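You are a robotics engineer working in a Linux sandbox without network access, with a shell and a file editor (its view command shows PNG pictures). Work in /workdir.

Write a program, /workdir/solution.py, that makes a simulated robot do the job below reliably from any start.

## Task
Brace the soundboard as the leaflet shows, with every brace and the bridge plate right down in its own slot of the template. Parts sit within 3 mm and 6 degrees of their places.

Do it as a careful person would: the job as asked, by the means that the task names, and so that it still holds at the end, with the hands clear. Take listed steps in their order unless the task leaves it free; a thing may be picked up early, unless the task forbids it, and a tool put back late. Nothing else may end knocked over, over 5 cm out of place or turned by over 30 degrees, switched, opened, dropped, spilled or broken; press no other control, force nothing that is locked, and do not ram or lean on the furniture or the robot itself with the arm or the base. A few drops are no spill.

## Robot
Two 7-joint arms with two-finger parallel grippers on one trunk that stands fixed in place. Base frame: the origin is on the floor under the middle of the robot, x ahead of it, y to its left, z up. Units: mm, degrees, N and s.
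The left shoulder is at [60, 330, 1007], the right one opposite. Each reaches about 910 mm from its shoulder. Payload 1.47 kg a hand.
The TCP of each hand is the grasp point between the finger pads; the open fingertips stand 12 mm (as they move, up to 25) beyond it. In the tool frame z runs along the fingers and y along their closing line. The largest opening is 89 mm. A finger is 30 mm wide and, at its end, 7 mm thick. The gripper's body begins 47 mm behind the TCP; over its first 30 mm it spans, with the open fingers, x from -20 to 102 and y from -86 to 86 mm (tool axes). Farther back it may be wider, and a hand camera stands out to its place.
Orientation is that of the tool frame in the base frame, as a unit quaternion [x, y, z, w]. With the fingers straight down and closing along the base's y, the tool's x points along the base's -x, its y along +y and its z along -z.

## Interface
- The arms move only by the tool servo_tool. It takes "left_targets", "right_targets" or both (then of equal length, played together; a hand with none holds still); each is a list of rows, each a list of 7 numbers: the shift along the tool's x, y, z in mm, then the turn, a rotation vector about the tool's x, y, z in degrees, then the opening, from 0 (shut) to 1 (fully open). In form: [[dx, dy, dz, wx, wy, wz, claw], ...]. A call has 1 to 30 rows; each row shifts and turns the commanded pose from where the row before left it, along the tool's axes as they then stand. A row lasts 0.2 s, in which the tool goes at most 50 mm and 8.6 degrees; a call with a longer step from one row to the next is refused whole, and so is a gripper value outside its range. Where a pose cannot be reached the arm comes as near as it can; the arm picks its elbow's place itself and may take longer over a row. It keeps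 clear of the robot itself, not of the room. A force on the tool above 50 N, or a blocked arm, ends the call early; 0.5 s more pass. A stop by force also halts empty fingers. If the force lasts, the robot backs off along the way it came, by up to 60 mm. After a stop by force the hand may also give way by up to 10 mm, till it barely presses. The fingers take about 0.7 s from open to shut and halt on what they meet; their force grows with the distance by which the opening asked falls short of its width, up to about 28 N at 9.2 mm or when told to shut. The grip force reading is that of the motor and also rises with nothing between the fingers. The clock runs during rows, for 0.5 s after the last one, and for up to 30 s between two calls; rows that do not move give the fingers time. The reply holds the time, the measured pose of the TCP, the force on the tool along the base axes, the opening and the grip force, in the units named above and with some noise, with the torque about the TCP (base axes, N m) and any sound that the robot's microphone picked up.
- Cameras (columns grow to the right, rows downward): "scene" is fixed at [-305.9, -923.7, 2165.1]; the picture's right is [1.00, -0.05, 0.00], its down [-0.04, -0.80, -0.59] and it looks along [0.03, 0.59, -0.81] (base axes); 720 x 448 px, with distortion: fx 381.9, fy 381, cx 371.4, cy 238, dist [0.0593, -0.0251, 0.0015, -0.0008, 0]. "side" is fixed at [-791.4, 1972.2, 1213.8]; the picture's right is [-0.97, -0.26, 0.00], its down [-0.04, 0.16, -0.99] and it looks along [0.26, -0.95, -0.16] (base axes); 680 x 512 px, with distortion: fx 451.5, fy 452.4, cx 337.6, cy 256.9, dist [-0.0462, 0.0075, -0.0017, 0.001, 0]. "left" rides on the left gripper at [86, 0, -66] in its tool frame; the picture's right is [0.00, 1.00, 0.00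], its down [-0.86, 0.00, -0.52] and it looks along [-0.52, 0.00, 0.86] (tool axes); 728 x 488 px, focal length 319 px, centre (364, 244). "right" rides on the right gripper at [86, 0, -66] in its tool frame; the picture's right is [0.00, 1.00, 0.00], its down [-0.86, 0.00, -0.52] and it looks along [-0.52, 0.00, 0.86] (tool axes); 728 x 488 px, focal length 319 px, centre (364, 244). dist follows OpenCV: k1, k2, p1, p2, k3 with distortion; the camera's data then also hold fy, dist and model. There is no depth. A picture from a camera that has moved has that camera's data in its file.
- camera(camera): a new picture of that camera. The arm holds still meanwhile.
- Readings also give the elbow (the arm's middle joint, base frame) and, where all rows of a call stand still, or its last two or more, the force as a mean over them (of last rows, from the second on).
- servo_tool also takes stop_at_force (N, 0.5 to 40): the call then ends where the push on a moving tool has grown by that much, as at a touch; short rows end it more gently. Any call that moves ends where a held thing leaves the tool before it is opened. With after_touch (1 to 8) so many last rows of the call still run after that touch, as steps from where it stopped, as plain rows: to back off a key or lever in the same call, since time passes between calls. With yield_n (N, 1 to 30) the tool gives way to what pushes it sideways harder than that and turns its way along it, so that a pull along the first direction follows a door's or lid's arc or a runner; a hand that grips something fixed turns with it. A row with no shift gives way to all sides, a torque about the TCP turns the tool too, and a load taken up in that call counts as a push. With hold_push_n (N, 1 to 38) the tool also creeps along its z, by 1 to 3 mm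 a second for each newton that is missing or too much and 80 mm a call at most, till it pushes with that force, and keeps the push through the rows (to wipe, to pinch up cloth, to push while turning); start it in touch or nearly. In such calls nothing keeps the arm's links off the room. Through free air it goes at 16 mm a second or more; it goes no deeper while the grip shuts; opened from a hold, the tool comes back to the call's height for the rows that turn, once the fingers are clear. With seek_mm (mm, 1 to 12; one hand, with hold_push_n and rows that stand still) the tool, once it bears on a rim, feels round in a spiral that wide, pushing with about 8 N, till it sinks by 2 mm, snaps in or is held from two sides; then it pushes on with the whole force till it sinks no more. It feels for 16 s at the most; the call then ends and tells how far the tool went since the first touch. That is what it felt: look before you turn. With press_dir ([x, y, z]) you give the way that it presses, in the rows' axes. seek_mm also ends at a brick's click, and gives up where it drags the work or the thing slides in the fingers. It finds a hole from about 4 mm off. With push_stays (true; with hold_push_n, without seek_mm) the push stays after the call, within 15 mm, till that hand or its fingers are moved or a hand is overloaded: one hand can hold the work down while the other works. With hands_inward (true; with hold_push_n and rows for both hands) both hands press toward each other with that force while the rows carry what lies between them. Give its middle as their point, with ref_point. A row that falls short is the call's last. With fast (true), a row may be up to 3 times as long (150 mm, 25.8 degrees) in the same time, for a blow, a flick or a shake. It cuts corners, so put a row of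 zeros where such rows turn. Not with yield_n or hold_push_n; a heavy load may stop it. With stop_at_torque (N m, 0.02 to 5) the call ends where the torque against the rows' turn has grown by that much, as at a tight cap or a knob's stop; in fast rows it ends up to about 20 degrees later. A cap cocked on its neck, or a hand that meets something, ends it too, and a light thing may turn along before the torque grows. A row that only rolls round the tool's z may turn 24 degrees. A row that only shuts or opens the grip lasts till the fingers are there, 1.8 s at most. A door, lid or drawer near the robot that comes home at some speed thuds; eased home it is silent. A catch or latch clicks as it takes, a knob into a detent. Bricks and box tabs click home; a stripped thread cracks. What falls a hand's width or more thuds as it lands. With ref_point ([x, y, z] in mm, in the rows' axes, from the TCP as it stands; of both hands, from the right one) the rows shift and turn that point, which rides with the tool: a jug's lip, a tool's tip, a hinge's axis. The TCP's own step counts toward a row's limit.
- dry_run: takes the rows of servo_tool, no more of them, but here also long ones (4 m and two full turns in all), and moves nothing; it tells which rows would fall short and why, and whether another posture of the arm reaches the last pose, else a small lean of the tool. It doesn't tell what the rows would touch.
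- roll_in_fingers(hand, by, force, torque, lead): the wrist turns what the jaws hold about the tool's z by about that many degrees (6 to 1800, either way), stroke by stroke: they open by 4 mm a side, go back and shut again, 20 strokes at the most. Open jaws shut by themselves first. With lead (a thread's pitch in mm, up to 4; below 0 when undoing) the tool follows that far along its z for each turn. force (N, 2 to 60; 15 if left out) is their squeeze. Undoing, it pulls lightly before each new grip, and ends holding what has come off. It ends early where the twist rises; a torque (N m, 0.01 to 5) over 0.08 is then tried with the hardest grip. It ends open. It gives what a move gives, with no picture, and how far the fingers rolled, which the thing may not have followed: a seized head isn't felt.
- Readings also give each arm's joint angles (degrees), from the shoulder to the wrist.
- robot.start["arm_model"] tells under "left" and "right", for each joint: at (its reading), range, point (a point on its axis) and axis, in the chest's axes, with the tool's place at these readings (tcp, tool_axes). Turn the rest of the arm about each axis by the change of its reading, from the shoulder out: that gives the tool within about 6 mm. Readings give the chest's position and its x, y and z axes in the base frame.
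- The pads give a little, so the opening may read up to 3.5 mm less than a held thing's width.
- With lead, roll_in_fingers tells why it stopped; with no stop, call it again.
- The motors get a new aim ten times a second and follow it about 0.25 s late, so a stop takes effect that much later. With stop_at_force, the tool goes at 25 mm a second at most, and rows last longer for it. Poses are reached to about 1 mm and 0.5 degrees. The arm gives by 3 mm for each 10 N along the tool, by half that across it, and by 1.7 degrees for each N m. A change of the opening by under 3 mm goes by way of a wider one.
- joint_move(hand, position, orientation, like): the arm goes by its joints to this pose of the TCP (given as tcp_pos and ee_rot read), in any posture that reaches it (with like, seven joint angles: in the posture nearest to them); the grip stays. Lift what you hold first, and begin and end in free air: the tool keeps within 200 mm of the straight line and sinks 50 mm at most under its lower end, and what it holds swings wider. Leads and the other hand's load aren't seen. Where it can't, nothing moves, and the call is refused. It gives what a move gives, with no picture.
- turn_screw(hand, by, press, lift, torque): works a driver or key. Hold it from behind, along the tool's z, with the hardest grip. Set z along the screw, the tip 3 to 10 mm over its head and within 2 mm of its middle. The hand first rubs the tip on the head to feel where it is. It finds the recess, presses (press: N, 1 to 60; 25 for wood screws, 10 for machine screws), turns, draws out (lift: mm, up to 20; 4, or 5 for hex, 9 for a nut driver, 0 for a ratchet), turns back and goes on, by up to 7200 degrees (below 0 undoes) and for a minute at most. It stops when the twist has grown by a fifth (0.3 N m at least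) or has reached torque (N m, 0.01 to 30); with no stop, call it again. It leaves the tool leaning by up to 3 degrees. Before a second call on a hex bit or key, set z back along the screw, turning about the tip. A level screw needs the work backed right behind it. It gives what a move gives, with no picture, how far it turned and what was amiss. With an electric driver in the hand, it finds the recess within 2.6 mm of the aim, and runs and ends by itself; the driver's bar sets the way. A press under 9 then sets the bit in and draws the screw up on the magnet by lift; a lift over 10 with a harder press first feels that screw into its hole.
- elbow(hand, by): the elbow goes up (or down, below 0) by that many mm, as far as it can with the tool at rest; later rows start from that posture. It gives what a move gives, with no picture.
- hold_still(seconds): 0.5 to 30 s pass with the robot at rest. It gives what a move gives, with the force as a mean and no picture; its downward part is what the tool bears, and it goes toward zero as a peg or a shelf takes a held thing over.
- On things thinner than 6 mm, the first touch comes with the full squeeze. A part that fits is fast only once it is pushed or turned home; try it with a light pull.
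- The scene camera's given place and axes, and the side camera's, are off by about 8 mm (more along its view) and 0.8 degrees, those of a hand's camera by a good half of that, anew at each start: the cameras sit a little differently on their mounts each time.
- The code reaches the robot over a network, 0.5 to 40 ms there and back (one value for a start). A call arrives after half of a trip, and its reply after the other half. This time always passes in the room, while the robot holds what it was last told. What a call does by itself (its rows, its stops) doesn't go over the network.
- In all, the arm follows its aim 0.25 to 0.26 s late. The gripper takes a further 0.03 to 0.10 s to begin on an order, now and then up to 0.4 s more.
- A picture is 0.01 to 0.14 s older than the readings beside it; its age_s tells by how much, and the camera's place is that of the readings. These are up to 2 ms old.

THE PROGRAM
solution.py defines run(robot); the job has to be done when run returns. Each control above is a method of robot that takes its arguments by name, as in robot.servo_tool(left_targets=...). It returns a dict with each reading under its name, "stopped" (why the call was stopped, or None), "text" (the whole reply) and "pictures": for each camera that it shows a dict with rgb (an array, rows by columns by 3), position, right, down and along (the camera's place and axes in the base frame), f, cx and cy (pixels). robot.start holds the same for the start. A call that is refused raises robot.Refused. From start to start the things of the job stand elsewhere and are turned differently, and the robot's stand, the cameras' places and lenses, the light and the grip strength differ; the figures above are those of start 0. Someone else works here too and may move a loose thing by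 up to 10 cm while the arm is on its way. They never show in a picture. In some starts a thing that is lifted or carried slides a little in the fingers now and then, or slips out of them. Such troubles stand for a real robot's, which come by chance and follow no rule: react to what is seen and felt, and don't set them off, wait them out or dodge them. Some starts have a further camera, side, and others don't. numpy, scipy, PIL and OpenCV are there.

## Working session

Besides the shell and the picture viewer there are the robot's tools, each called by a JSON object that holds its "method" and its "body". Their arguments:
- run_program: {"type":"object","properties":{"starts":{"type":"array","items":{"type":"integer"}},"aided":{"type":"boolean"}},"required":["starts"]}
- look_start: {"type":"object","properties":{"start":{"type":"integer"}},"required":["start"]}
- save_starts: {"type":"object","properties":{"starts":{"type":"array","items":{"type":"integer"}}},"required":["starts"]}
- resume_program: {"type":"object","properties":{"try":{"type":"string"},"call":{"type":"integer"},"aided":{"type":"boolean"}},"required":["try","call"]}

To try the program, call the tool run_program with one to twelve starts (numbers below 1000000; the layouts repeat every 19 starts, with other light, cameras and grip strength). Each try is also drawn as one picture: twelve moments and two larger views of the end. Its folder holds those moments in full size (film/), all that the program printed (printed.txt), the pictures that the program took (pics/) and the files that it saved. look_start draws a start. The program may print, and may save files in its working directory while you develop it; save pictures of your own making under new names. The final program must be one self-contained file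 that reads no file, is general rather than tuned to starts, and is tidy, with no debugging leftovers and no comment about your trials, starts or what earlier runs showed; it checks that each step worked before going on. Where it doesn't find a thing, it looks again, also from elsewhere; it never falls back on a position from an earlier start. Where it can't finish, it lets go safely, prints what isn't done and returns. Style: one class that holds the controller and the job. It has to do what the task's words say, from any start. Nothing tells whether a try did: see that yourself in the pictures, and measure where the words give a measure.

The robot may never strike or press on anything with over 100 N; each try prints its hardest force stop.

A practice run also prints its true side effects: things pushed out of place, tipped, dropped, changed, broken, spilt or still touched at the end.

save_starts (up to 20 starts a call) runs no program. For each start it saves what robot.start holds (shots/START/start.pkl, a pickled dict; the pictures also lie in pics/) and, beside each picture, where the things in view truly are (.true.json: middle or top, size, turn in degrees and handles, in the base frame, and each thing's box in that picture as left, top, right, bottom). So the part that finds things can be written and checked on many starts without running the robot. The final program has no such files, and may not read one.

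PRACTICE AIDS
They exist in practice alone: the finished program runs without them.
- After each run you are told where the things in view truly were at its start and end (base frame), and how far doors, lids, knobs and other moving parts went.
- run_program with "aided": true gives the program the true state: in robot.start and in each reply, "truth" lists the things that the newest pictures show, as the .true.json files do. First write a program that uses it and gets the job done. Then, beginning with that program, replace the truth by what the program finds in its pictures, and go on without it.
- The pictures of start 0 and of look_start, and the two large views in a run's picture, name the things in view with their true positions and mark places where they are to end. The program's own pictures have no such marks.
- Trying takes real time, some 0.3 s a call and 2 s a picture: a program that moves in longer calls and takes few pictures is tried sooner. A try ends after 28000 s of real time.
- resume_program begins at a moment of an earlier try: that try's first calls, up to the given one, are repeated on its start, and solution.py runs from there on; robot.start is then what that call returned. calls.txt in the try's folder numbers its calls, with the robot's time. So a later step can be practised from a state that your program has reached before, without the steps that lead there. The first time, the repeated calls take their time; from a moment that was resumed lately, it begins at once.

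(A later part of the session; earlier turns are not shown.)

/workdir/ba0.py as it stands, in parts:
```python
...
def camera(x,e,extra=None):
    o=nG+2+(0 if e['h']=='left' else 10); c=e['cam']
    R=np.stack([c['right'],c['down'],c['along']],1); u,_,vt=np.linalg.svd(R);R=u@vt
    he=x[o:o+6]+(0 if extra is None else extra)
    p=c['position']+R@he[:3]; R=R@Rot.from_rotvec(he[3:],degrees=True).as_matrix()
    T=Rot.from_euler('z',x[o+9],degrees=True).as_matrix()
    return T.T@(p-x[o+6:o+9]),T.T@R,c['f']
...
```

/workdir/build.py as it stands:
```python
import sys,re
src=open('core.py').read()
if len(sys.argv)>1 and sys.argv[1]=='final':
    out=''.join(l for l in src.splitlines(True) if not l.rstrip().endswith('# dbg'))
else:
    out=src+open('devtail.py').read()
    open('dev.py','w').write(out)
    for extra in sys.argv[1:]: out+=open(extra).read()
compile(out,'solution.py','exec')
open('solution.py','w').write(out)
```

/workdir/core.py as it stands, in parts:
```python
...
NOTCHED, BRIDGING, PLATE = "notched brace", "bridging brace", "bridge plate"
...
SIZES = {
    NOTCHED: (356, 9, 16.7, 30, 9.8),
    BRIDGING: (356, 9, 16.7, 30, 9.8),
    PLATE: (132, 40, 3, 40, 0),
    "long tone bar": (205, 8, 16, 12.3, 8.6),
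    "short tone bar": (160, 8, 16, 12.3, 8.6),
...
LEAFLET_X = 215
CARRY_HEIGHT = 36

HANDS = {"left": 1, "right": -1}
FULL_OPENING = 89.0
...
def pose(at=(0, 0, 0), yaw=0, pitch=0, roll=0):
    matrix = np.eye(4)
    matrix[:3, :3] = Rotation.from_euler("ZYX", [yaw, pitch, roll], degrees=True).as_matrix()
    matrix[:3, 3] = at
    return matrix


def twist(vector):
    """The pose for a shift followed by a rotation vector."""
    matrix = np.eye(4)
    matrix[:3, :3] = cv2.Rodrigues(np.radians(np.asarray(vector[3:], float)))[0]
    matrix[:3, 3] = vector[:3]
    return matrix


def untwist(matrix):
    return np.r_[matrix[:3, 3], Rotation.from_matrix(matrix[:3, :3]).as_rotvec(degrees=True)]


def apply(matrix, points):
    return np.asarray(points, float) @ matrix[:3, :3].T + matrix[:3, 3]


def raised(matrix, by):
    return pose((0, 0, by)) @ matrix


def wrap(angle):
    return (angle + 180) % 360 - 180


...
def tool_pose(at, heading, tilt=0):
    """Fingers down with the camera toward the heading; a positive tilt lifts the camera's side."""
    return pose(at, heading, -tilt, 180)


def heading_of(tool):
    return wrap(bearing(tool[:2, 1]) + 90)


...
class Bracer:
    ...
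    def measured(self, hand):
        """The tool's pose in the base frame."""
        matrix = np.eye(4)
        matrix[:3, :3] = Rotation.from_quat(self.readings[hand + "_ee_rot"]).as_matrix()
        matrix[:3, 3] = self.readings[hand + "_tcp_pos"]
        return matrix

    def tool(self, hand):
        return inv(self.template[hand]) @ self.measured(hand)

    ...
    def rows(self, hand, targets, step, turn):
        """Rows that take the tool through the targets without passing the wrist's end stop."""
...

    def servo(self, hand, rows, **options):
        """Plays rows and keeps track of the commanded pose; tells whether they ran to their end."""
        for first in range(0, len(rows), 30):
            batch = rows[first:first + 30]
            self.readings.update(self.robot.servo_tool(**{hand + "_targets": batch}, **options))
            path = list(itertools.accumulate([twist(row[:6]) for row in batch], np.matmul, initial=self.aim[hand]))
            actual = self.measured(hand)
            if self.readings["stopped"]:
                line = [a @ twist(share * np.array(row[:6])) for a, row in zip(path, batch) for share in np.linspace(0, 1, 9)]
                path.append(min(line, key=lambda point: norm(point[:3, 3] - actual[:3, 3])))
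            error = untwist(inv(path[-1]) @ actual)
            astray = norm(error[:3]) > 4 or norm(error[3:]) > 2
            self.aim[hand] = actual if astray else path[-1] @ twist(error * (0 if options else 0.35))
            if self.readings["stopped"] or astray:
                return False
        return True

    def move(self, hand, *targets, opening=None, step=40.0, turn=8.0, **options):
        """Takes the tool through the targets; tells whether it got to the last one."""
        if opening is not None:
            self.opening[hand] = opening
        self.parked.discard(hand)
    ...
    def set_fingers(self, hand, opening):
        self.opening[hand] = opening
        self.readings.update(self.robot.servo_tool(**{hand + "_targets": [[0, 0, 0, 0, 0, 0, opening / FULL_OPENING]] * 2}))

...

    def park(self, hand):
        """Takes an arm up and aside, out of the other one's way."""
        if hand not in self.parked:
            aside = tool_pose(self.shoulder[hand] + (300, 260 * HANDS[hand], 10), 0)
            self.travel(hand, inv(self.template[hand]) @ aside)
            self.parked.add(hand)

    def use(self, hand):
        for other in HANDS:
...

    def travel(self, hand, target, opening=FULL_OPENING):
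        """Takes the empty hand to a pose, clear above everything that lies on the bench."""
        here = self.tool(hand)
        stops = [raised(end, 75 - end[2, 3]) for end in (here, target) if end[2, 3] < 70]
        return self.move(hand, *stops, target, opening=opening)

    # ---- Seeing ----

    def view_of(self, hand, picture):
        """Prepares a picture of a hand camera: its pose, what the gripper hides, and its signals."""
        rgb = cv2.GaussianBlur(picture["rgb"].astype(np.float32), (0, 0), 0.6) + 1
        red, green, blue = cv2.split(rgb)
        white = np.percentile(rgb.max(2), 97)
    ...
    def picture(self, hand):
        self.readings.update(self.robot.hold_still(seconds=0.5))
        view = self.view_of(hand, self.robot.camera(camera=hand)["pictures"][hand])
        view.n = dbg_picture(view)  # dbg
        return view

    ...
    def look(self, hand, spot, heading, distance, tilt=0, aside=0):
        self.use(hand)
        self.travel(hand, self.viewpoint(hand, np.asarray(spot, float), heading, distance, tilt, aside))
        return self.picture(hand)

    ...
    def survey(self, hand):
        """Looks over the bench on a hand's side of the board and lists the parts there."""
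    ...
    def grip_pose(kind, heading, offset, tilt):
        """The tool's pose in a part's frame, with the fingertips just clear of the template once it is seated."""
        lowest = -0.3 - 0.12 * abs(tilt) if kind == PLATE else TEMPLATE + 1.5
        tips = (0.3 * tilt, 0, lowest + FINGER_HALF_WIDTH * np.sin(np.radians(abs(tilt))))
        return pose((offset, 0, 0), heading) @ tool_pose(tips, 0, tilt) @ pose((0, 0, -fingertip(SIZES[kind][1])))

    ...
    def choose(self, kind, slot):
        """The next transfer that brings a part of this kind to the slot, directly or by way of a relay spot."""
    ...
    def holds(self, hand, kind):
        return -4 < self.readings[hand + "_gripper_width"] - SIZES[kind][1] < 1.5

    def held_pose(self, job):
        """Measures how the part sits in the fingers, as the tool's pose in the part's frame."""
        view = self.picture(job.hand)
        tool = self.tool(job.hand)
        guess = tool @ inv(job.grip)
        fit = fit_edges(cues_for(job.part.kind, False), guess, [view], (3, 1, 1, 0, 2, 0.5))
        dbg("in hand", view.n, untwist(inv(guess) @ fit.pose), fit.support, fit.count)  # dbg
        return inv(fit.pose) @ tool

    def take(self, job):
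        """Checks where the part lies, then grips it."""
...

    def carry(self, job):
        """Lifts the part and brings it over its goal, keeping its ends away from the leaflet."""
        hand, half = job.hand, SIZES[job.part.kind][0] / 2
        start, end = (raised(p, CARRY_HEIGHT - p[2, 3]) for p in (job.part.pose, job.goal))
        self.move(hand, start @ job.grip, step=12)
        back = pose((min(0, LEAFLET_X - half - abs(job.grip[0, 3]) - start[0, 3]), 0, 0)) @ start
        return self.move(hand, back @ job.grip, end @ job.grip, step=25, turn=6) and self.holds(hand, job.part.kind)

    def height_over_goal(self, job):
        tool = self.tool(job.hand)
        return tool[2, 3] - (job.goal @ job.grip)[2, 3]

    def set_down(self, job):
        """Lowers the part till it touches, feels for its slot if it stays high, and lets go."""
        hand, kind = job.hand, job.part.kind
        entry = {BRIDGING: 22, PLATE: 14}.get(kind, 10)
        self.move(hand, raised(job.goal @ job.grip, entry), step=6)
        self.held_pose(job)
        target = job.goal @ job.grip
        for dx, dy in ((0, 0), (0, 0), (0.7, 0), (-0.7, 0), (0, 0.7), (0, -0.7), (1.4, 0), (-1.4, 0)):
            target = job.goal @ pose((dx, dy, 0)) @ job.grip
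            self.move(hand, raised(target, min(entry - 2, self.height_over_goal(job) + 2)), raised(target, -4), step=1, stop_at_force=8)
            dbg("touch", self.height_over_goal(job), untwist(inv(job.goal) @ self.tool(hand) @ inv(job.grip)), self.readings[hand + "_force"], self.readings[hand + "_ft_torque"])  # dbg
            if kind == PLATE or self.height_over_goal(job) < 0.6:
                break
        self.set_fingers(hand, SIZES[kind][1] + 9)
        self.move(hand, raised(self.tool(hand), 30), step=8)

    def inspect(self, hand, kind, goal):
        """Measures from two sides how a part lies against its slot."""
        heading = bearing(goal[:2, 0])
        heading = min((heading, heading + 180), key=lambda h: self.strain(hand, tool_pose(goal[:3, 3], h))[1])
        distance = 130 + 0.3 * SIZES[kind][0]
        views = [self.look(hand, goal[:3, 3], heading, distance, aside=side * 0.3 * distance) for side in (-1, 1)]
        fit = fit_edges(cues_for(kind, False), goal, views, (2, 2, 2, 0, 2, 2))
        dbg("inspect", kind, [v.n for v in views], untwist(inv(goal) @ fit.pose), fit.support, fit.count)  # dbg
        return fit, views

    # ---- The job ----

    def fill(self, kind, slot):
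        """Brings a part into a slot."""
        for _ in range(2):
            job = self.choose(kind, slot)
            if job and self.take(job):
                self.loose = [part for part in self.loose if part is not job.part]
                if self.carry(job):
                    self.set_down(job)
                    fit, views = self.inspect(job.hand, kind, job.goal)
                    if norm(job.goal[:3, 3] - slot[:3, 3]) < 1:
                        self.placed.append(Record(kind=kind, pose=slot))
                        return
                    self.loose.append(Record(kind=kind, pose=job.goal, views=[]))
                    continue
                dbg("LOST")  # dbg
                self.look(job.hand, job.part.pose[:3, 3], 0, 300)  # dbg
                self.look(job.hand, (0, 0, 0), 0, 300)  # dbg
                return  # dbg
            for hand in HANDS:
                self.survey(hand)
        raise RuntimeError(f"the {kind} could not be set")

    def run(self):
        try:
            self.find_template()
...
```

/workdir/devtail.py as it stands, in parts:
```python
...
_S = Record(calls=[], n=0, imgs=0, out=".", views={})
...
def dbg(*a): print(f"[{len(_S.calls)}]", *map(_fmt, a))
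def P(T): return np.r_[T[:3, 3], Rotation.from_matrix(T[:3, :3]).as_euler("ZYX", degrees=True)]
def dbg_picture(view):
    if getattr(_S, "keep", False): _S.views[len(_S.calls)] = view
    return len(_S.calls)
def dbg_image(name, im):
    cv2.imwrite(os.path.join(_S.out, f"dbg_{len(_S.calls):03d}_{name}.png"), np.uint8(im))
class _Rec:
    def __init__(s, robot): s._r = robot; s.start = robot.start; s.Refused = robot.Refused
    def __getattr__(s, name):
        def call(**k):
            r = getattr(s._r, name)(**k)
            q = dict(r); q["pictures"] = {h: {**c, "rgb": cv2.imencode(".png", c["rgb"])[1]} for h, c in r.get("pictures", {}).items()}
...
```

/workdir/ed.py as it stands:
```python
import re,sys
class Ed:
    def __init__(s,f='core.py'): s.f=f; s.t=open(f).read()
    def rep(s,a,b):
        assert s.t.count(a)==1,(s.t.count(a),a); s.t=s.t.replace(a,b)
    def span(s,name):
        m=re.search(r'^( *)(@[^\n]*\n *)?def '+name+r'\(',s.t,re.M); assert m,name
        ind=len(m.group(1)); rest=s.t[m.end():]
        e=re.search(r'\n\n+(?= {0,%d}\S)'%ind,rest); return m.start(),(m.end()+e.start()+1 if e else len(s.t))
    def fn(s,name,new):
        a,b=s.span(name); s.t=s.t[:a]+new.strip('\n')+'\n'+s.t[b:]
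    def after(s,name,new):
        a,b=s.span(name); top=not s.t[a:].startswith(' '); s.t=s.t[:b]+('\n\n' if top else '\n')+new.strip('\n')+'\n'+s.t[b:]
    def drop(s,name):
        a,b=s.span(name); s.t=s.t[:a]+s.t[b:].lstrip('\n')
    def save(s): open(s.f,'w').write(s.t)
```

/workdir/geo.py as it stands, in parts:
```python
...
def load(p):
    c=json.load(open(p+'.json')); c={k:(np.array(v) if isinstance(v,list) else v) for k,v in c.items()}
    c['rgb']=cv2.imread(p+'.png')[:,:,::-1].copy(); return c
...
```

View /workdir/v/a.png

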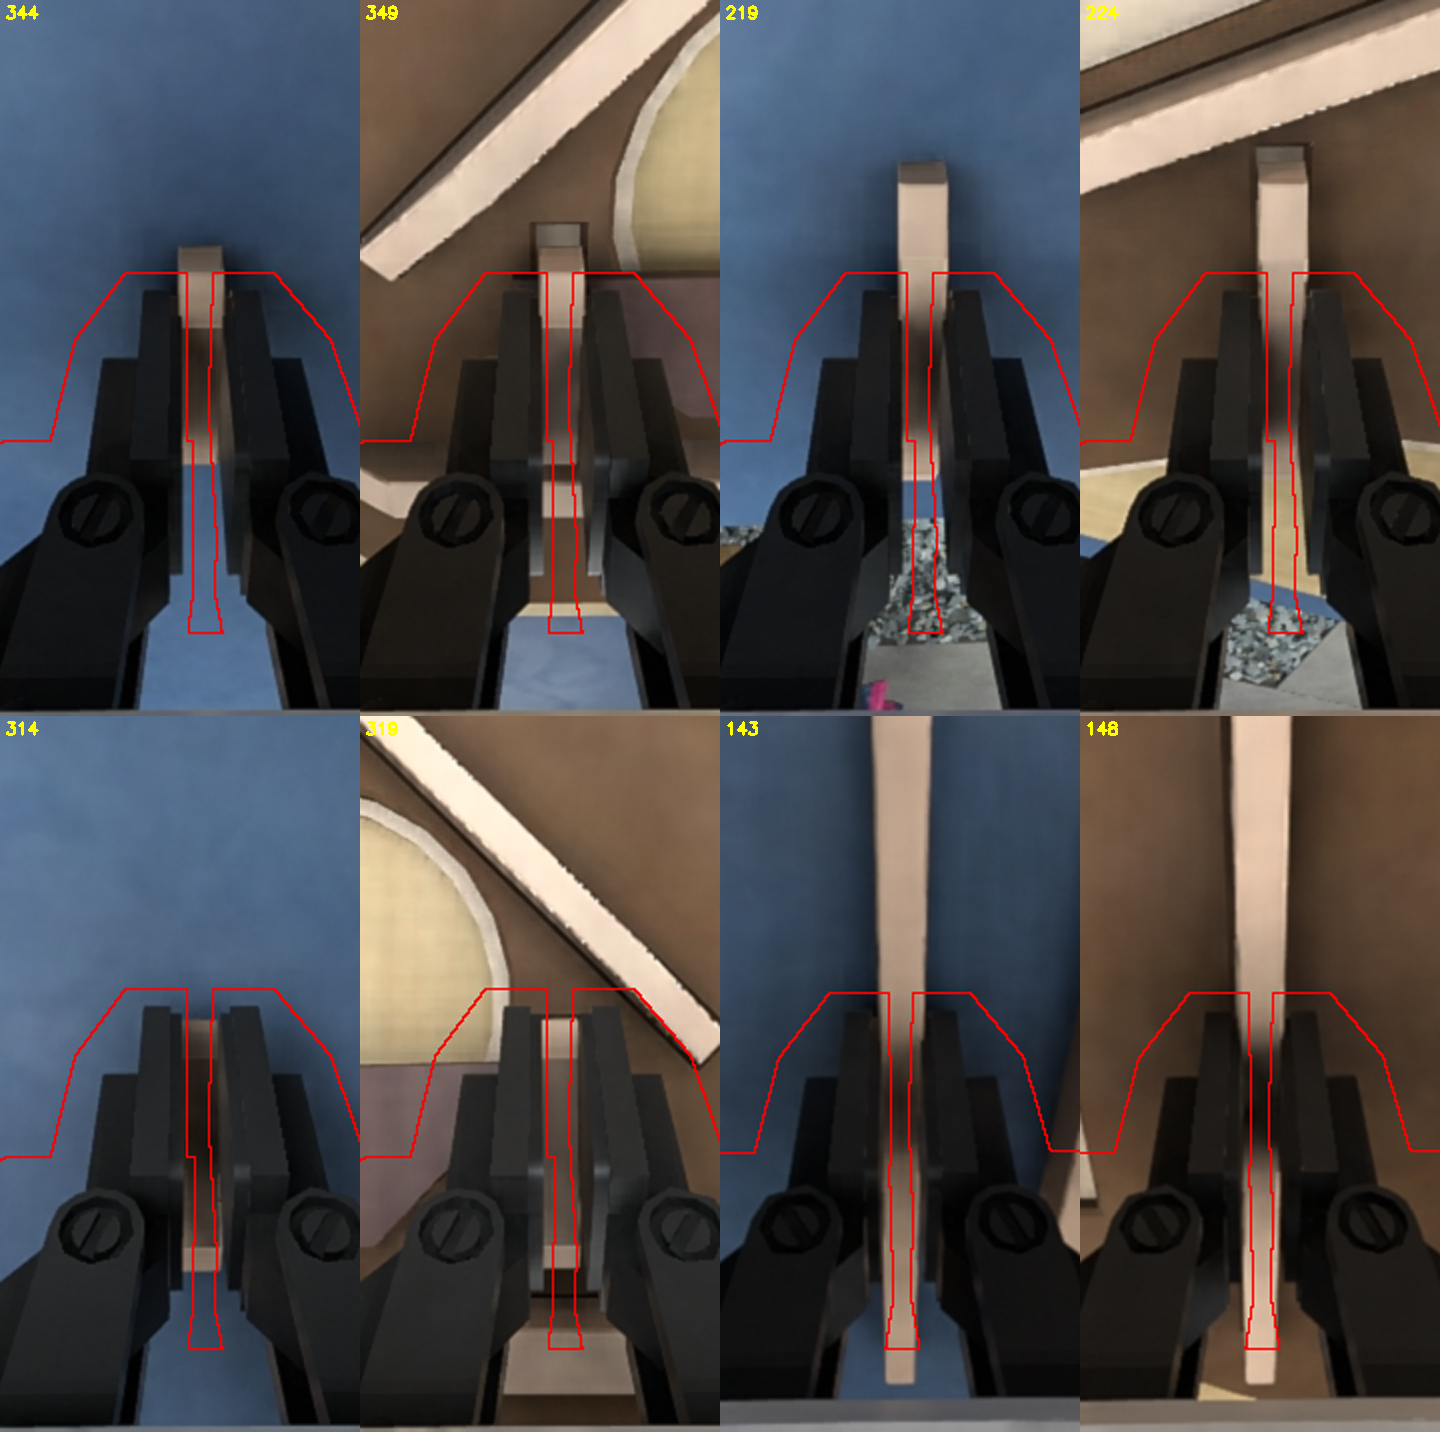

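```bash
cd /workdir && cat > e2.py <<'E'
from ed import Ed
e=Ed()
e.fn('servo','''
    def servo(self, hand, rows, **options):
        """Plays rows and keeps track of the commanded pose; tells whether they ran to their end."""
        for first in range(0, len(rows), 30):
            batch = rows[first:first + 30]
            self.readings.update(self.robot.servo_tool(**{hand + "_targets": batch}, **options))
            path = list(itertools.accumulate([twist(row[:6]) for row in batch], np.matmul, initial=self.aim[hand]))
            actual = self.measured(hand)
            if self.readings["stopped"]:
                line = [a @ twist(share * np.array(row[:6])) for a, row in zip(path, batch) for share in np.linspace(0, 1, 9)]
                path.append(min(line, key=lambda point: norm(point[:3, 3] - actual[:3, 3])))
            error = untwist(inv(path[-1]) @ actual)
            short = "out of reach" in self.readings["text"]
            astray = short or norm(error[:3]) > 7 or norm(error[3:]) > 3
            if astray: dbg("ASTRAY", error, [l for l in self.readings["text"].split("\\n") if "reach" in l], self.readings[hand + "_joint angles"])  # dbg
            self.aim[hand] = actual if astray else path[-1] @ twist(error * (0 if options else 0.35))
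            if self.readings["stopped"] or astray:
                return False
        return True
''')
e.after('move','''
    def settle_arm(self, hand, target):
        """Takes the tool, high in free air, to a pose in a posture with the elbow up."""
        goal = self.template[hand] @ target
        azimuth = self.azimuth(hand, goal)
        like = [-HANDS[hand] * azimuth, 25, -10, 90, 5, 65, -HANDS[hand] * wrap(heading_of(goal) - azimuth)]
        try:
            self.readings.update(self.robot.joint_move(
                hand=hand, position=goal[:3, 3].tolist(), like=[float(angle) for angle in like],
                orientation=Rotation.from_matrix(goal[:3, :3]).as_quat().tolist()))
        except self.robot.Refused as why:
            dbg("REFUSED", str(why))  # dbg
            return False
        dbg("joint move", hand, untwist(inv(target) @ self.tool(hand)), self.readings[hand + "_joint angles"], like, self.readings["time_s"], self.readings["stopped"])  # dbg
        self.aim[hand] = self.measured(hand)
        return True

    def cramped(self, hand):
        return abs(self.readings[hand + "_joint angles"][2]) > 70
''')
e.fn('park','''
    def park(self, hand):
        """Takes an arm up and aside, out of the other one's way."""
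        if hand not in self.parked:
            aside = tool_pose(self.shoulder[hand] + (430, 280 * HANDS[hand], 10), 0)
            self.travel(hand, inv(self.template[hand]) @ aside)
            self.parked.add(hand)
''')
e.fn('travel','''
    def travel(self, hand, target, opening=FULL_OPENING):
        """Takes the empty hand to a pose, clear above everything that lies on the bench."""
        for attempt in range(2):
            if attempt or self.cramped(hand):
                self.move(hand, at_least(self.tool(hand), SWING_HEIGHT))
                self.settle_arm(hand, at_least(target, SWING_HEIGHT))
            stops = [at_least(end, 75) for end in (self.tool(hand), target) if end[2, 3] < 70]
            if self.move(hand, *stops, target, opening=opening):
                return True
        return False
''')
e.after('raised','''
def at_least(matrix, height):
    return raised(matrix, max(0, height - matrix[2, 3]))
''')
e.rep('CARRY_HEIGHT = 36\n','CARRY_HEIGHT, SWING_HEIGHT = 36, 170\n')
e.rep('lowest = -0.3 - 0.12 * abs(tilt) if kind == PLATE','lowest = -1.8 - 0.12 * abs(tilt) if kind == PLATE')
e.fn('carry','''
    def carry(self, job):
        """Lifts the part and brings it over its goal, keeping its ends away from the leaflet."""
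        hand, half = job.hand, SIZES[job.part.kind][0] / 2
        start, end = (at_least(p, CARRY_HEIGHT) for p in (job.part.pose, job.goal))
        back = pose((min(0, LEAFLET_X - half - abs(job.grip[0, 3]) - start[0, 3]), 0, 0)) @ start
        self.move(hand, start @ job.grip, step=12)
        if self.holds(hand, job.part.kind):
            arrived = self.move(hand, back @ job.grip, end @ job.grip, step=22, turn=6)
            if not arrived and self.holds(hand, job.part.kind):
                self.move(hand, at_least(self.tool(hand), SWING_HEIGHT))
                self.settle_arm(hand, at_least(end @ job.grip, SWING_HEIGHT))
                self.move(hand, end @ job.grip, step=22, turn=6)
        return self.holds(hand, job.part.kind)
''')
e.fn('set_down','''
    def set_down(self, job):
        """Lowers the part till it touches, feels for its slot if it stays high, and lets go."""
        hand, kind = job.hand, job.part.kind
        self.held_pose(job)
        entry = {BRIDGING: 21, PLATE: 14}.get(kind, 9)
        self.move(hand, raised(job.goal @ job.grip, entry), step=6)

        def press(offset, height):
            target = job.goal @ pose((*offset, 0)) @ job.grip
            lift = min(entry, self.height_over_goal(job) + 2)
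            self.move(hand, raised(self.tool(hand), lift - self.height_over_goal(job)), raised(target, lift), raised(target, -3), step=1.2, stop_at_force=8)
            dbg("touch", offset, self.height_over_goal(job), untwist(inv(job.goal) @ self.tool(hand) @ inv(job.grip)), self.readings[hand + "_force"], self.readings[hand + "_ft_torque"])  # dbg
            return self.height_over_goal(job)

        best = np.zeros(2)
        lowest = height = press(best, entry)
        steps = iter(SEARCH)
        while kind != PLATE and height > 1 and self.holds(hand, kind) and (step := next(steps, None)):
            height = press(best + step, height)
            if height < lowest - 1.2:
                best, lowest, steps = best + step, height, iter(SEARCH)
        if kind != PLATE and height > lowest + 0.5:
            press(best, height)
        self.set_fingers(hand, SIZES[kind][1] + 9)
        self.move(hand, raised(self.tool(hand), 30), step=8)
''')
e.rep('CARRY_HEIGHT, SWING','''SEARCH = [(-0.8, 0), (0.8, 0), (0, -0.8), (0, 0.8), (-1.6, 0), (1.6, 0), (0, -1.5), (0, 1.5), (-2.6, 0), (2.6, 0),
          (-3.6, 0), (3.6, 0)]
CARRY_HEIGHT, SWING''')
e.fn('fill','''
    def fill(self, kind, slot):
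        """Brings a part into a slot."""
        for _ in range(3):
            job = self.choose(kind, slot)
            if job and self.take(job):
                self.loose = [part for part in self.loose if part is not job.part]
                if self.carry(job):
                    self.set_down(job)
                    fit, views = self.inspect(job.hand, kind, job.goal)
                    if norm(job.goal[:3, 3] - slot[:3, 3]) < 1:
                        self.placed.append(Record(kind=kind, pose=slot))
                        return
                    self.loose.append(Record(kind=kind, pose=job.goal, views=[]))
                    continue
                spot = (self.tool(job.hand) @ inv(job.grip))[:3, 3] * (1, 1, 0)  # dbg
                dbg("LOST", spot)  # dbg
                for heading, away in ((90, 240), (0, 200), (-90, 240)): self.look(job.hand, spot, heading, away)  # dbg
                return  # dbg
            dbg("NOT TAKEN")  # dbg
            for hand in HANDS if job is None else ["left" if job.part.pose[1, 3] > 0 else "right"]:
                self.survey(hand)
        dbg("GIVING UP", kind)  # dbg
''')
e.rep("except self.robot.Refused as why:","except self.robot.Refused as why:")
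e.save()
s=open('devtail.py').read()
s=s.replace('''    return len(_S.calls)
def dbg_image''','''    return len(_S.calls)
def dbg_truth(b, hand, near=None):
    """True poses in the template's frame."""
    for t in b.readings.get("truth") or []:
        if isinstance(t, dict) and "centre" in t:
            c = apply(inv(b.template[hand]), t["centre"])
            if near is None or norm(c - near) < 25: dbg("   truth", t["name"], c, t["yaw"], t.get("tilt"), t.get("foot_top_z"))
def dbg_image''')
open('devtail.py','w').write(s)
e=Ed()
e.rep('''        dbg("in hand", view.n, untwist(inv(guess) @ fit.pose), fit.support, fit.count)  # dbg
''','''        dbg("in hand", view.n, untwist(inv(guess) @ fit.pose), fit.support, fit.count, "expect", P(guess @ pose((0, 0, SIZES[job.part.kind][2] / 2))))  # dbg
        dbg_truth(self, job.hand, guess[:3, 3])  # dbg
''')
e.rep('''[v.n for v in views], untwist(inv(goal) @ fit.pose), fit.support, fit.count)  # dbg
''','''[v.n for v in views], untwist(inv(goal) @ fit.pose), fit.support, fit.count)  # dbg
        dbg_truth(self, hand, goal[:3, 3])  # dbg
''')
e.rep('''        view = self.view_of(hand, self.robot.camera(camera=hand)["pictures"][hand])
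''','''        self.readings.update(self.robot.camera(camera=hand))
        view = self.view_of(hand, self.readings["pictures"][hand])
''')
e.save()
E
python3 e2.py && python3 build.py && python3 - <<'E'
import pickle
s,c=pickle.load(open('/workdir/runs/006_start0/rec.pkl','rb'))
for n in (101,102): 
    r=c[n-1][2]; print(c[n-1][0], [k for k in r], str(r.get('truth'))[:600])
E
```

```text
hold_still ['stopped', 'text', 'time_s', 'left_tcp_pos', 'left_ee_rot', 'left_force', 'left_mean force', 'left_ft_torque', 'left_gripper_width', 'left_grasp_force', 'left_joint angles', 'left_elbow', 'right_tcp_pos', 'right_ee_rot', 'right_force', 'right_mean force', 'right_ft_torque', 'right_gripper_width', 'right_grasp_force', 'right_joint angles', 'right_elbow', 'chest position', 'chest axes', 'truth', 'pictures'] [{'name': 'notched brace', 'centre': [644.0, 96.0, 769.0], 'size': [356.0, 9.0, 17.0], 'yaw': -45.0, 'tilt': 0, 'foot_top_z': [761.0, 778.0]}, {'name': 'bridging brace', 'centre': [628.0, -217.0, 748.0], 'size': [356.0, 9.0, 17.0], 'yaw': -1.0, 'tilt': 0, 'foot_top_z': [740.0, 757.0]}, {'name': 'wide brace', 'centre': [578.0, 431.0, 748.0], 'size': [230.0, 13.0, 16.0], 'yaw': -1.0, 'tilt': 0, 'foot_top_z': [740.0, 756.0]}, {'name': 'long tone bar', 'centre': [590.0, 474.0, 748.0], 'size': [205.0, 8.0, 16.0], 'yaw': 0.0, 'tilt': 0, 'foot_top_z': [740.0, 756.0]}, {'name': 'short tone bar', 'cent
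camera ['stopped', 'text', 'taken', 'truth', 'pictures'] [{'name': 'notched brace', 'centre': [644.0, 96.0, 769.0], 'size': [356.0, 9.0, 17.0], 'yaw': -45.0, 'tilt': 0, 'foot_top_z': [761.0, 778.0]}, {'name': 'bridging brace', 'centre': [628.0, -217.0, 748.0], 'size': [356.0, 9.0, 17.0], 'yaw': -1.0, 'tilt': 0, 'foot_top_z': [740.0, 757.0]}, {'name': 'wide brace', 'centre': [578.0, 431.0, 748.0], 'size': [230.0, 13.0, 16.0], 'yaw': -1.0, 'tilt': 0, 'foot_top_z': [740.0, 756.0]}, {'name': 'long tone bar', 'centre': [590.0, 474.0, 748.0], 'size': [205.0, 8.0, 16.0], 'yaw': 0.0, 'tilt': 0, 'foot_top_z': [740.0, 756.0]}, {'name': 'short tone bar', 'cent
```

```bash
cd /workdir && sed -i 's/65, -HANDS\[hand\] \* wrap(heading_of(goal)/65, HANDS[hand] * wrap(heading_of(goal)/' core.py && grep -n "like = " core.py && python3 build.py
```

```text
403:        like = [-HANDS[hand] * azimuth, 25, -10, 90, 5, 65, HANDS[hand] * wrap(heading_of(goal) - azimuth)]
```

{"method": "run_program", "body": {"starts": [1,2,3,4], "aided": true}}

```text
start 1: the program ran to its end; ended at 644 s after 411 calls; force stops 0; side effects: none; picture: runs/007_start1/film.png
truly, at the start (base frame, mm): notched brace middle [589.0, 314.0, 748.0], turned -1.0 degrees; bridging brace middle [619.0, -262.0, 748.0], turned -1.0 degrees; wide brace middle [541.0, 371.0, 748.0], turned 2.0 degrees; long tone bar middle [637.0, 446.0, 748.0], turned -3.0 degrees; short tone bar middle [643.0, 555.0, 748.0], turned -145.0 degrees; finger brace middle [442.0, -327.0, 748.0], turned -10.0 degrees; stub brace middle [576.0, -301.0, 748.0], turned 5.0 degrees; stub brace middle [723.0, -296.0, 748.0], turned -6.0 degrees; finger brace middle [452.0, -360.0, 748.0], turned -4.0 degrees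; stub brace middle [559.0, -353.0, 748.0], turned -12.0 degrees; stub brace middle [683.0, -394.0, 748.0], turned 5.0 degrees; bridge plate middle [525.0, -427.0, 755.0], turned -69.0 degrees; plate rest middle [525.0, -427.0, 747.0], turned -69.0 degrees
truly, at the end (base frame, mm): notched brace middle [594.0, 47.0, 769.0], turned -45.0 degrees; bridging brace middle [646.0, 47.0, 769.0], turned -135.0 degrees; wide brace middle [620.0, -143.0, 769.0], turned -180.0 degrees; long tone bar middle [613.0, 168.0, 769.0], turned -21.0 degrees; short tone bar middle [664.0, 199.0, 769.0], turned 158.0 degrees; finger brace middle [710.0, 42.0, 769.0], turned -25.0 degrees; stub brace middle [588.0, -280.0, 748.0], turned 17.0 degrees; stub brace middle [746.0, 93.0, 769.0], turned -25.0 degrees; finger brace middle [529.0, 41.0, 769.0], turned 25.0 degrees; stub brace middle [495.0, 92.0, 769.0], turned 25.0 degrees; stub brace middle [556.0, -99.0, 769.0], turned 90.0 degrees; bridge plate middle [620.0, 83.0, 762.0], turned -90.0 degrees; plate rest middle [525.0, -427.0, 747.0], turned -69.0 degrees; clamp bar middle [770.0, -790.0, 748.0], turned -90.0 degrees
 in row 14 (right hand): the force on the tool change
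[397] touch [ 0.  -1.5] 1.40 [-0.53 -0.61  1.4   0.46 -0.06 -0.32] [1.9, -2.6, -0.5] [-0.06, -0.1, 0.04]
[398] move right [ -63.88 -113.15   32.3    89.68    0.54 -179.97] err [ 0.66 -1.33 -4.3   0.03 -0.54  0.32] F [-0.9, -1.8, 1.8] w 8.20 q7 -56.50 t 620.90 stopped in row 10 (right hand): the force on the tool change
[398] touch [0.  1.5] 1.30 [-0.36  0.12  1.35 -0.03 -0.54 -0.32] [-0.9, -1.8, 1.8] [-0.04, 0.07, 0.02]
[399] move right [ -63.88 -113.25   32.3    89.68    0.46  179.95] err [-2.04  0.17 -4.3  -0.05 -0.46  0.32] F [-0.9, -0.6, 0.6] w 8.20 q7 -56.40 t 623.50 stopped in row 10 (right hand): the force on the tool change
[399] touch [-2.6  0. ] 1.30 [-0.31  0.17  1.34  0.05 -0.46 -0.32] [-0.9, -0.6, 0.6] [-0.02, 0.04, -0.02]
[400] move right [ -64.68 -114.35   32.1    89.76    0.3   179.95] err [ 2.06 -0.63 -4.1  -0.05 -0.3   0.24] F [0.5, 2.2, 1.3] w 8.20 q7 -56.70 t 626.40 stopped in row 11 (right hand): the force on the tool change
[400] touch [2.6 0. ] 1.10 [ 0.7  -0.63  1.13  0.05 -0.3  -0.24] [0.5, 2.2, 1.3] [0.09, -0.01, 0.01]
[401] move right [ -64.78 -113.25   32.2    89.68    0.38  179.7 ] err [-3.04 -0.73 -4.2  -0.3  -0.38  0.32] F [-1.0, -1.1, 7.1] w 8.20 q7 -56.40 t 629.40 
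[401] touch [-3.6  0. ] 1.20 [-0.35 -0.6   1.23  0.3  -0.38 -0.32] [-1.0, -1.1, 7.1] [-0.12, 0.01, 0.0]
[402] move right [ -65.08 -114.75   32.5    90.     -0.27  179.54] err [ 2.66 -1.03 -4.5  -0.46  0.27 -0.  ] F [1.0, 0.0, 1.6] w 8.20 q7 -57.30 t 633.40 stopped in row 16 (right hand): the force on the tool change
[402] touch [3.6 0. ] 1.50 [ 0.8  -0.79  1.47  0.46  0.27  0.  ] [1.0, 0.0, 1.6] [-0.04, -0.02, -0.02]
[404] move right [ -65.31 -115.16   59.9    90.     -0.67  179.62] err [-0.52 -0.25  2.6   0.08  0.41  0.  ] F [0.7, -0.4, 0.5] w 17.00 q7 -58.60 t 635.90 
[405] move right [ -17.03 -154.3    70.93   90.33   -0.67  179.94] err [-2.01 -0.59  0.46 -0.05  0.67 -0.33] F [-0.1, 0.7, 0.4] w 89.10 q7 -65.00 t 637.00 
[408] move right [-103.03 -152.66   71.55   90.33   -0.1   179.54] err [ 0.68  0.4  -0.16 -0.46  0.1  -0.32] F [0.6, 0.0, 0.3] w 89.10 q7 -61.90 t 639.30 
[410] inspect stub brace [407, 410] [ 0.34 -0.73 -0.55  0.   -0.56 -0.1 ] 1.00 84
[410]    truth stub brace [ -64.27 -119.04    7.7 ] 90.00 0 [761.0, 777.0]
[411] move right [-134.03 -627.75  253.03    0.07   -0.28 -179.75] err [-2.1  -1.8   2.5   0.23  0.23 -0.23] F [-0.2, 0.1, -0.1] w 89.10 q7 -34.30 t 643.80 
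cpu 35.912723083 calls 411

start 2: the program ran to its end; ended at 632 s after 405 calls; force stops 0; side effects: none; picture: runs/007_start2/film.png
truly, at the start (base frame, mm): notched brace middle [639.0, 282.0, 748.0], turned -2.0 degrees; bridging brace middle [638.0, -308.0, 748.0], turned 3.0 degrees; wide brace middle [626.0, 320.0, 748.0], turned 2.0 degrees; long tone bar middle [590.0, 361.0, 748.0], turned -4.0 degrees; short tone bar middle [546.0, 473.0, 748.0], turned -179.0 degrees; finger brace middle [491.0, -375.0, 748.0], turned 3.0 degrees; stub brace middle [595.0, -375.0, 748.0], turned 6.0 degrees; stub brace middle [696.0, -366.0, 748.0], turned 20.0 degrees; finger brace middle [476.0, -455.0, 748.0], turned 101.0 degrees; stub brace middle [583.0, -446.0, 748.0], turned -19.0 degrees; stub brace middle [790.0, -433.0, 748.0], turned -14.0 degrees; bridge plate middle [699.0, -490.0, 755.0], turned -98.0 degrees
truly, at the end (base frame, mm): notched brace middle [644.0, -4.0, 769.0], turned -45.0 degrees; bridging brace middle [697.0, -4.0, 769.0], turned -135.0 degrees; wide brace middle [670.0, -193.0, 769.0], turned 0.0 degrees; long tone bar middle [662.0, 117.0, 769.0], turned -22.0 degrees; short tone bar middle [714.0, 149.0, 769.0], turned 159.0 degrees; finger brace middle [689.0, -163.0, 772.0], turned -23.0 degrees; stub brace middle [606.0, -149.0, 769.0], turned 90.0 degrees; stub brace middle [734.0, -149.0, 769.0], turned -90.0 degrees; finger brace middle [579.0, -8.0, 769.0], turned 25.0 degrees; stub brace middle [796.0, 42.0, 769.0], turned -25.0 degrees; stub brace middle [545.0, 42.0, 769.0], turned 25.0 degrees; bridge plate middle [670.0, 33.0, 762.0], turned -90.0 degrees; plate rest middle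 [699.0, -490.0, 747.0], turned -98.0 degrees
6.42   -0.05  179.77] err [-0.29  0.7  -1.62 -0.23  0.05 -0.23] F [1.1, -0.3, -0.2] w 88.70 q7 -10.50 t 603.10 
[384] fresh 384 [ 0.18 -0.16  0.    0.    0.   -0.15] 1.00 48
[385] move right [ -70.57 -345.16   33.39    6.53    0.07  179.78] err [ 0.12  0.92  0.48 -0.22 -0.07 -0.37] F [-0.6, -0.5, 0.0] w 17.30 q7 -10.60 t 606.00 
[386] move right [ -70.35 -345.06    8.79    5.95    0.07  179.78] err [ 0.36  0.84  1.08 -0.22 -0.07  0.21] F [-0.6, -0.3, 0.5] w 17.30 q7 -10.00 t 607.70 
[387] gripped 7.80 27.30 [0.0, -0.4, 0.0] rel [ 0.25  0.93  1.18 -0.22 -0.07  0.21]
[389] in hand 389 [ 0.03 -0.    0.    0.    0.01 -0.  ] 1.00 2 expect [ -75.68 -345.79  -12.89 -174.05   -0.07    0.22]
[389]    truth stub brace [ -75.63 -345.85  -13.11] 6.00 0 [740.0, 756.0]
[390] move right [ -69.8  -343.77   65.59    5.95    0.07  179.78] err [ 0.79 -0.38  0.1  -0.22 -0.07  0.21] F [0.5, -0.1, 0.6] w 7.80 q7 -10.10 t 611.50 
[391] move right [ -64.73 -114.48   66.53   90.04   -0.01 -179.9 ] err [-0.63 -0.68 -0.84  0.1   0.01 -0.04] F [-0.4, -0.5, -0.6] w 7.80 q7 -63.00 t 615.10 
[393] in hand 393 [-0.34  0.   -0.03 -0.   -0.08 -0.02] 1.00 2 expect [ -64.86 -120.02   44.74  -89.96    0.01   -0.1 ]
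[393]    truth stub brace [ -65.22 -119.88   44.93] 90.00 0 [798.0, 814.0]
[394] move right [ -63.5  -114.98   38.53   90.04   -0.01 -179.9 ] err [-1.13  0.55  0.16  0.1   0.01 -0.04] F [-0.5, 0.3, 0.2] w 7.80 q7 -62.30 t 617.80 
[395] move right [ -63.59 -114.38   29.83   89.88   -0.01 -179.9 ] err [-0.52  0.46 -3.14  0.1   0.01  0.12] F [-2.6, -0.5, 5.0] w 7.80 q7 -61.90 t 621.00 
[395] touch [0. 0.] 0.14 [ 0.52  0.4   0.14 -0.1   0.01 -0.12] [-2.6, -0.5, 5.0] [-0.03, 0.03, -0.05]
[397] move right [ -63.42 -114.38   59.93   90.04   -0.01 -179.9 ] err [ 0.09  0.17  0.2   0.    0.   -0.  ] F [-0.9, -0.5, 0.2] w 16.60 q7 -62.80 t 624.20 
[398] move right [ -20.33 -158.27   80.17   90.04   -0.09 -179.98] err [ 0.23 -2.02 -2.5   0.02  0.09 -0.04] F [0.7, 1.0, -1.1] w 88.70 q7 -69.00 t 625.40 
[401] move right [-104.63 -157.8    79.69   89.96   -0.01  179.78] err [ 0.03  0.67 -1.33 -0.22  0.01  0.04] F [0.0, 0.0, 0.5] w 88.70 q7 -67.40 t 627.60 
[403] inspect stub brace [400, 403] [ 0.45  0.46 -0.47  0.   -0.   -0.31] 1.00 84
[403]    truth stub brace [ -64.18 -118.87    7.93] 90.00 0 [761.0, 777.0]
[404] move right [-182.98 -578.96  253.84   -0.      0.06 -179.65] err [-1.8  -0.7   2.    0.34 -0.11 -0.11] F [0.3, 0.0, -0.4] w 88.70 q7 -33.70 t 631.80 
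cpu 35.315062573000006 calls 404

start 3: the program ran to its end; ended at 611 s after 398 calls; force stops 0; side effects: none; picture: runs/007_start3/film.png
truly, at the start (base frame, mm): notched brace middle [613.0, 335.0, 748.0], turned 4.0 degrees; bridging brace middle [701.0, -271.0, 748.0], turned -1.0 degrees; wide brace middle [548.0, 376.0, 748.0], turned -1.0 degrees; long tone bar middle [764.0, 436.0, 748.0], turned 14.0 degrees; short tone bar middle [607.0, 558.0, 748.0], turned -92.0 degrees; finger brace middle [438.0, -292.0, 748.0], turned -25.0 degrees; stub brace middle [560.0, -309.0, 748.0], turned -9.0 degrees; stub brace middle [647.0, -315.0, 748.0], turned 22.0 degrees; finger brace middle [476.0, -356.0, 748.0], turned 159.0 degrees; stub brace middle [565.0, -360.0, 748.0], turned 10.0 degrees; stub brace middle [675.0, -357.0, 748.0], turned 12.0 degrees; bridge plate middle [625.0, -454.0, 755.0], turned -71.0 degrees; plate rest middle [625.0, -454.0, 747.0], turned -71.0 degrees
truly, at the end (base frame, mm): notched brace middle [594.0, 46.0, 769.0], turned -45.0 degrees; bridging brace middle [646.0, 46.0, 769.0], turned -135.0 degrees; wide brace middle [620.0, -143.0, 769.0], turned 180.0 degrees; long tone bar middle [612.0, 167.0, 769.0], turned -22.0 degrees; short tone bar middle [664.0, 199.0, 769.0], turned -21.0 degrees; finger brace middle [711.0, 42.0, 769.0], turned -25.0 degrees; stub brace middle [746.0, 93.0, 769.0], turned -25.0 degrees; stub brace middle [494.0, 93.0, 769.0], turned 25.0 degrees; finger brace middle [530.0, 42.0, 769.0], turned -155.0 degrees; stub brace middle [556.0, -99.0, 769.0], turned 90.0 degrees; stub brace middle [684.0, -99.0, 769.0], turned 90.0 degrees; bridge plate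 middle [620.0, 83.0, 762.0], turned -90.0 degrees; plate rest middle [625.0, -454.0, 747.0], turned -71.0 degrees; clamp bar middle [770.0, -790.0, 748.0], turned -90.0 degrees
   9.71   -0.24  179.96] err [-0.68  0.5  -0.28 -0.04  0.24  0.13] F [0.3, 0.4, 0.7] w 88.60 q7 -17.00 t 582.00 
[378] fresh 378 [0.4  0.31 0.   0.   0.   0.08] 1.00 48
[379] move right [ -50.35 -379.05   32.75    9.71   -0.24  179.96] err [-0.14  0.17  1.12 -0.04  0.24  0.1 ] F [0.8, 0.1, -0.2] w 17.60 q7 -18.10 t 584.90 
[380] move right [ -51.54 -378.56   10.75    9.71   -0.24  179.96] err [-1.23 -0.52 -0.88 -0.04  0.24  0.1 ] F [-1.0, 0.1, -0.4] w 17.60 q7 -18.60 t 586.60 
[381] gripped 8.10 21.30 [0.2, -0.4, 0.2] rel [-0.93 -0.47 -1.18  0.11 -0.21 -0.02]
[383] in hand 383 [ 0.24 -0.    0.02  0.    0.05 -0.07] 1.00 3 expect [ -55.34 -379.22  -12.99 -170.18   -0.21   -0.11]
[383]    truth stub brace [ -54.64 -378.97  -12.55] 10.00 0 [740.0, 756.0]
[384] move right [ -53.06 -379.84   67.55    9.82    0.32 -179.88] err [-2.    0.49  0.5   0.12 -0.32 -0.02] F [0.6, -0.2, 0.2] w 8.10 q7 -17.00 t 590.70 
[385] move right [ -64.26 -114.45   67.47   89.9     0.34  179.99] err [ 0.58 -0.21  0.59 -0.01 -0.34  0.1 ] F [0.6, -0.4, -0.1] w 8.10 q7 -61.90 t 594.20 
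[387] in hand 387 [ 0.39 -0.    0.03 -0.    0.08 -0.07] 1.00 3 expect [ -64.55 -118.66   43.44  -90.02   -0.34    0.01]
[387]    truth stub brace [ -64.95 -117.96   44.37] 90.00 0 [797.0, 813.0]
[388] move right [ -64.25 -114.86   39.77   89.9     0.42  179.9 ] err [ 0.17 -0.2   1.29 -0.1  -0.42  0.1 ] F [0.2, 0.5, -0.2] w 8.10 q7 -61.50 t 596.90 
[389] move right [ -63.25 -114.86   31.57   89.9     0.02  179.82] err [ 0.17  0.8  -2.51 -0.18 -0.02  0.1 ] F [-0.5, -0.8, 2.4] w 8.10 q7 -61.80 t 599.80 
[389] touch [0. 0.] -0.49 [-0.16  0.9  -0.48  0.18 -0.02 -0.1 ] [-0.5, -0.8, 2.4] [-0.1, 0.08, 0.02]
[391] move right [ -63.95 -114.65   62.17   89.9    -0.06  179.9 ] err [ 0.31 -0.61 -0.5  -0.08 -0.08 -0.  ] F [-0.4, -0.6, -0.1] w 17.10 q7 -62.10 t 602.90 
[392] move right [ -20.   -161.1    70.79   90.07   -0.14  179.99] err [-1.09 -0.13  0.88 -0.01  0.14 -0.06] F [-0.1, -0.4, 0.6] w 88.70 q7 -68.80 t 604.20 
[395] move right [-107.11 -160.2    71.97   90.07   -0.06  179.74] err [ 0.28 -0.24  0.42 -0.26  0.06 -0.07] F [-0.7, -0.9, -0.7] w 88.70 q7 -65.60 t 606.40 
[397] inspect stub brace [394, 397] [-0.39  0.6  -0.31  0.   -0.39 -0.31] 0.99 83
[397]    truth stub brace [ -63.94 -118.97    8.37] 90.00 0 [761.0, 777.0]
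[398] move right [-128.52 -630.37  257.41   -0.05   -0.01 -179.9 ] err [ 0.8   0.5  -1.    0.11 -0.    0.11] F [-0.3, -0.3, -0.4] w 88.70 q7 -35.00 t 610.90 
cpu 35.643613720000005 calls 398

start 4: the program ran to its end; ended at 524 s after 352 calls; force stops 0; side effects: none; picture: runs/007_start4/film.png
truly, at the start (base frame, mm): notched brace middle [577.0, 288.0, 748.0], turned -178.0 degrees; bridging brace middle [677.0, -323.0, 748.0], turned 2.0 degrees; wide brace middle [536.0, 323.0, 748.0], turned -2.0 degrees; long tone bar middle [605.0, 501.0, 748.0], turned 174.0 degrees; short tone bar middle [507.0, 402.0, 748.0], turned 169.0 degrees; finger brace middle [450.0, -367.0, 748.0], turned 6.0 degrees; stub brace middle [534.0, -358.0, 748.0], turned 3.0 degrees; stub brace middle [614.0, -378.0, 748.0], turned -14.0 degrees; finger brace middle [479.0, -422.0, 748.0], turned -6.0 degrees; stub brace middle [656.0, -448.0, 748.0], turned 1.0 degrees; stub brace middle [761.0, -402.0, 748.0], turned -22.0 degrees; bridge plate middle [625.0, -531.0, 755.0], turned -54.0 degrees
truly, at the end (base frame, mm): notched brace middle [594.0, -4.0, 769.0], turned -45.0 degrees; bridging brace middle [647.0, -3.0, 769.0], turned -135.0 degrees; wide brace middle [620.0, -194.0, 769.0], turned 0.0 degrees; long tone bar middle [613.0, 118.0, 769.0], turned 158.0 degrees; short tone bar middle [663.0, 149.0, 769.0], turned 159.0 degrees; finger brace middle [529.0, -8.0, 769.0], turned 25.0 degrees; stub brace middle [556.0, -149.0, 769.0], turned 90.0 degrees; stub brace middle [684.0, -149.0, 769.0], turned -90.0 degrees; finger brace middle [711.0, -9.0, 769.0], turned -25.0 degrees; stub brace middle [495.0, 43.0, 769.0], turned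 25.0 degrees; stub brace middle [745.0, 43.0, 769.0], turned -25.0 degrees; bridge plate middle [620.0, 33.0, 762.0], turned -90.0 degrees; plate rest middle [625.0, -530.0, 747.0], turned -54.0 degrees; clamp bar middle [770.0, -840.0, 748.0], turned -90.0 degrees
6    3.38   -0.11 -179.87] err [-0.02 -0.    0.61  0.13  0.11  0.06] F [-0.3, -0.7, 0.8] w 88.70 q7 -11.00 t 495.20 
[332] fresh 332 [ 0.18 -0.03  0.    0.    0.   -0.16] 1.00 46
[333] move right [ -80.39 -327.75   33.56    3.38    0.   -179.87] err [ 0.35  0.32  0.31  0.13 -0.   -0.04] F [0.4, 0.0, -0.2] w 17.70 q7 -12.60 t 498.20 
[334] move right [ -81.99 -327.15    9.06    3.38    0.   -179.87] err [-1.22 -0.38  0.81  0.13 -0.   -0.04] F [0.6, 0.9, -1.0] w 17.70 q7 -14.80 t 499.90 
[335] gripped 8.20 27.70 [-0.4, -1.0, 0.0] rel [-1.02 -0.37  0.51  0.13 -0.    0.53]
[337] in hand 337 [ 0.15 -0.    0.01 -0.    0.03 -0.01] 1.00 3 expect [ -85.77 -327.39  -13.   -177.19   -0.     -0.13]
[337]    truth stub brace [ -85.69 -327.14  -13.14] 3.00 0 [740.0, 756.0]
[338] move right [ -82.68 -328.57   66.06    2.93    0.   -179.87] err [-0.97  0.99  0.3   0.13 -0.    0.42] F [0.5, -0.6, -0.8] w 8.20 q7 -11.30 t 504.00 
[339] move right [ -64.31 -114.55   66.43   90.22    0.06 -179.91] err [ 0.57 -0.26 -0.06  0.09 -0.06 -0.22] F [0.1, -0.5, 0.0] w 8.20 q7 -68.90 t 507.70 
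[341] in hand 341 [ 0.13 -0.    0.01  0.    0.03 -0.05] 1.00 3 expect [ -64.43 -118.45   44.37  -89.78   -0.06   -0.09]
[341]    truth stub brace [ -63.91 -118.14   43.93] 90.00 0 [797.0, 813.0]
[342] move right [ -63.62 -114.84   38.63   90.22    0.06 -179.91] err [ 0.28  0.43  0.74  0.09 -0.06 -0.22] F [-1.0, -0.3, 0.1] w 8.20 q7 -68.80 t 510.40 
[343] move right [ -63.92 -115.03   30.33   89.74    0.06 -179.91] err [ 0.09  0.13 -2.96  0.09 -0.06  0.26] F [-1.9, -1.7, 5.8] w 8.20 q7 -68.30 t 513.50 
[343] touch [0. 0.] -0.04 [-0.05  0.07 -0.03 -0.09 -0.06 -0.26] [-1.9, -1.7, 5.8] [-0.03, 0.06, 0.03]
[345] move right [ -64.21 -114.24   61.13   89.74    0.06 -179.91] err [ 0.89 -0.1  -0.8   0.   -0.   -0.  ] F [-1.0, -0.2, 0.1] w 17.00 q7 -68.20 t 516.60 
[346] move right [ -17.06 -157.6    71.21   89.74   -0.02 -179.99] err [ 0.14 -0.19  0.57  0.01  0.02  0.26] F [-0.1, -0.5, -0.9] w 88.70 q7 -74.70 t 517.80 
[349] move right [-103.57 -156.29   70.92   89.66   -0.02  179.85] err [ 1.15  0.3   0.35 -0.15  0.02  0.34] F [-0.1, 0.1, 0.6] w 88.70 q7 -71.50 t 520.10 
[351] inspect stub brace [348, 351] [ 0.22  0.01 -1.11  0.   -0.5  -0.66] 1.00 84
[351]    truth stub brace [ -63.92 -119.13    7.93] 90.00 0 [761.0, 777.0]
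[352] move right [-128.48 -580.77  255.09    0.06    0.12 -179.75] err [ 0.9   0.5   0.7   0.23 -0.11 -0.  ] F [-0.5, 0.5, 0.5] w 88.70 q7 -35.50 t 524.30 
cpu 30.83193894 calls 352
```

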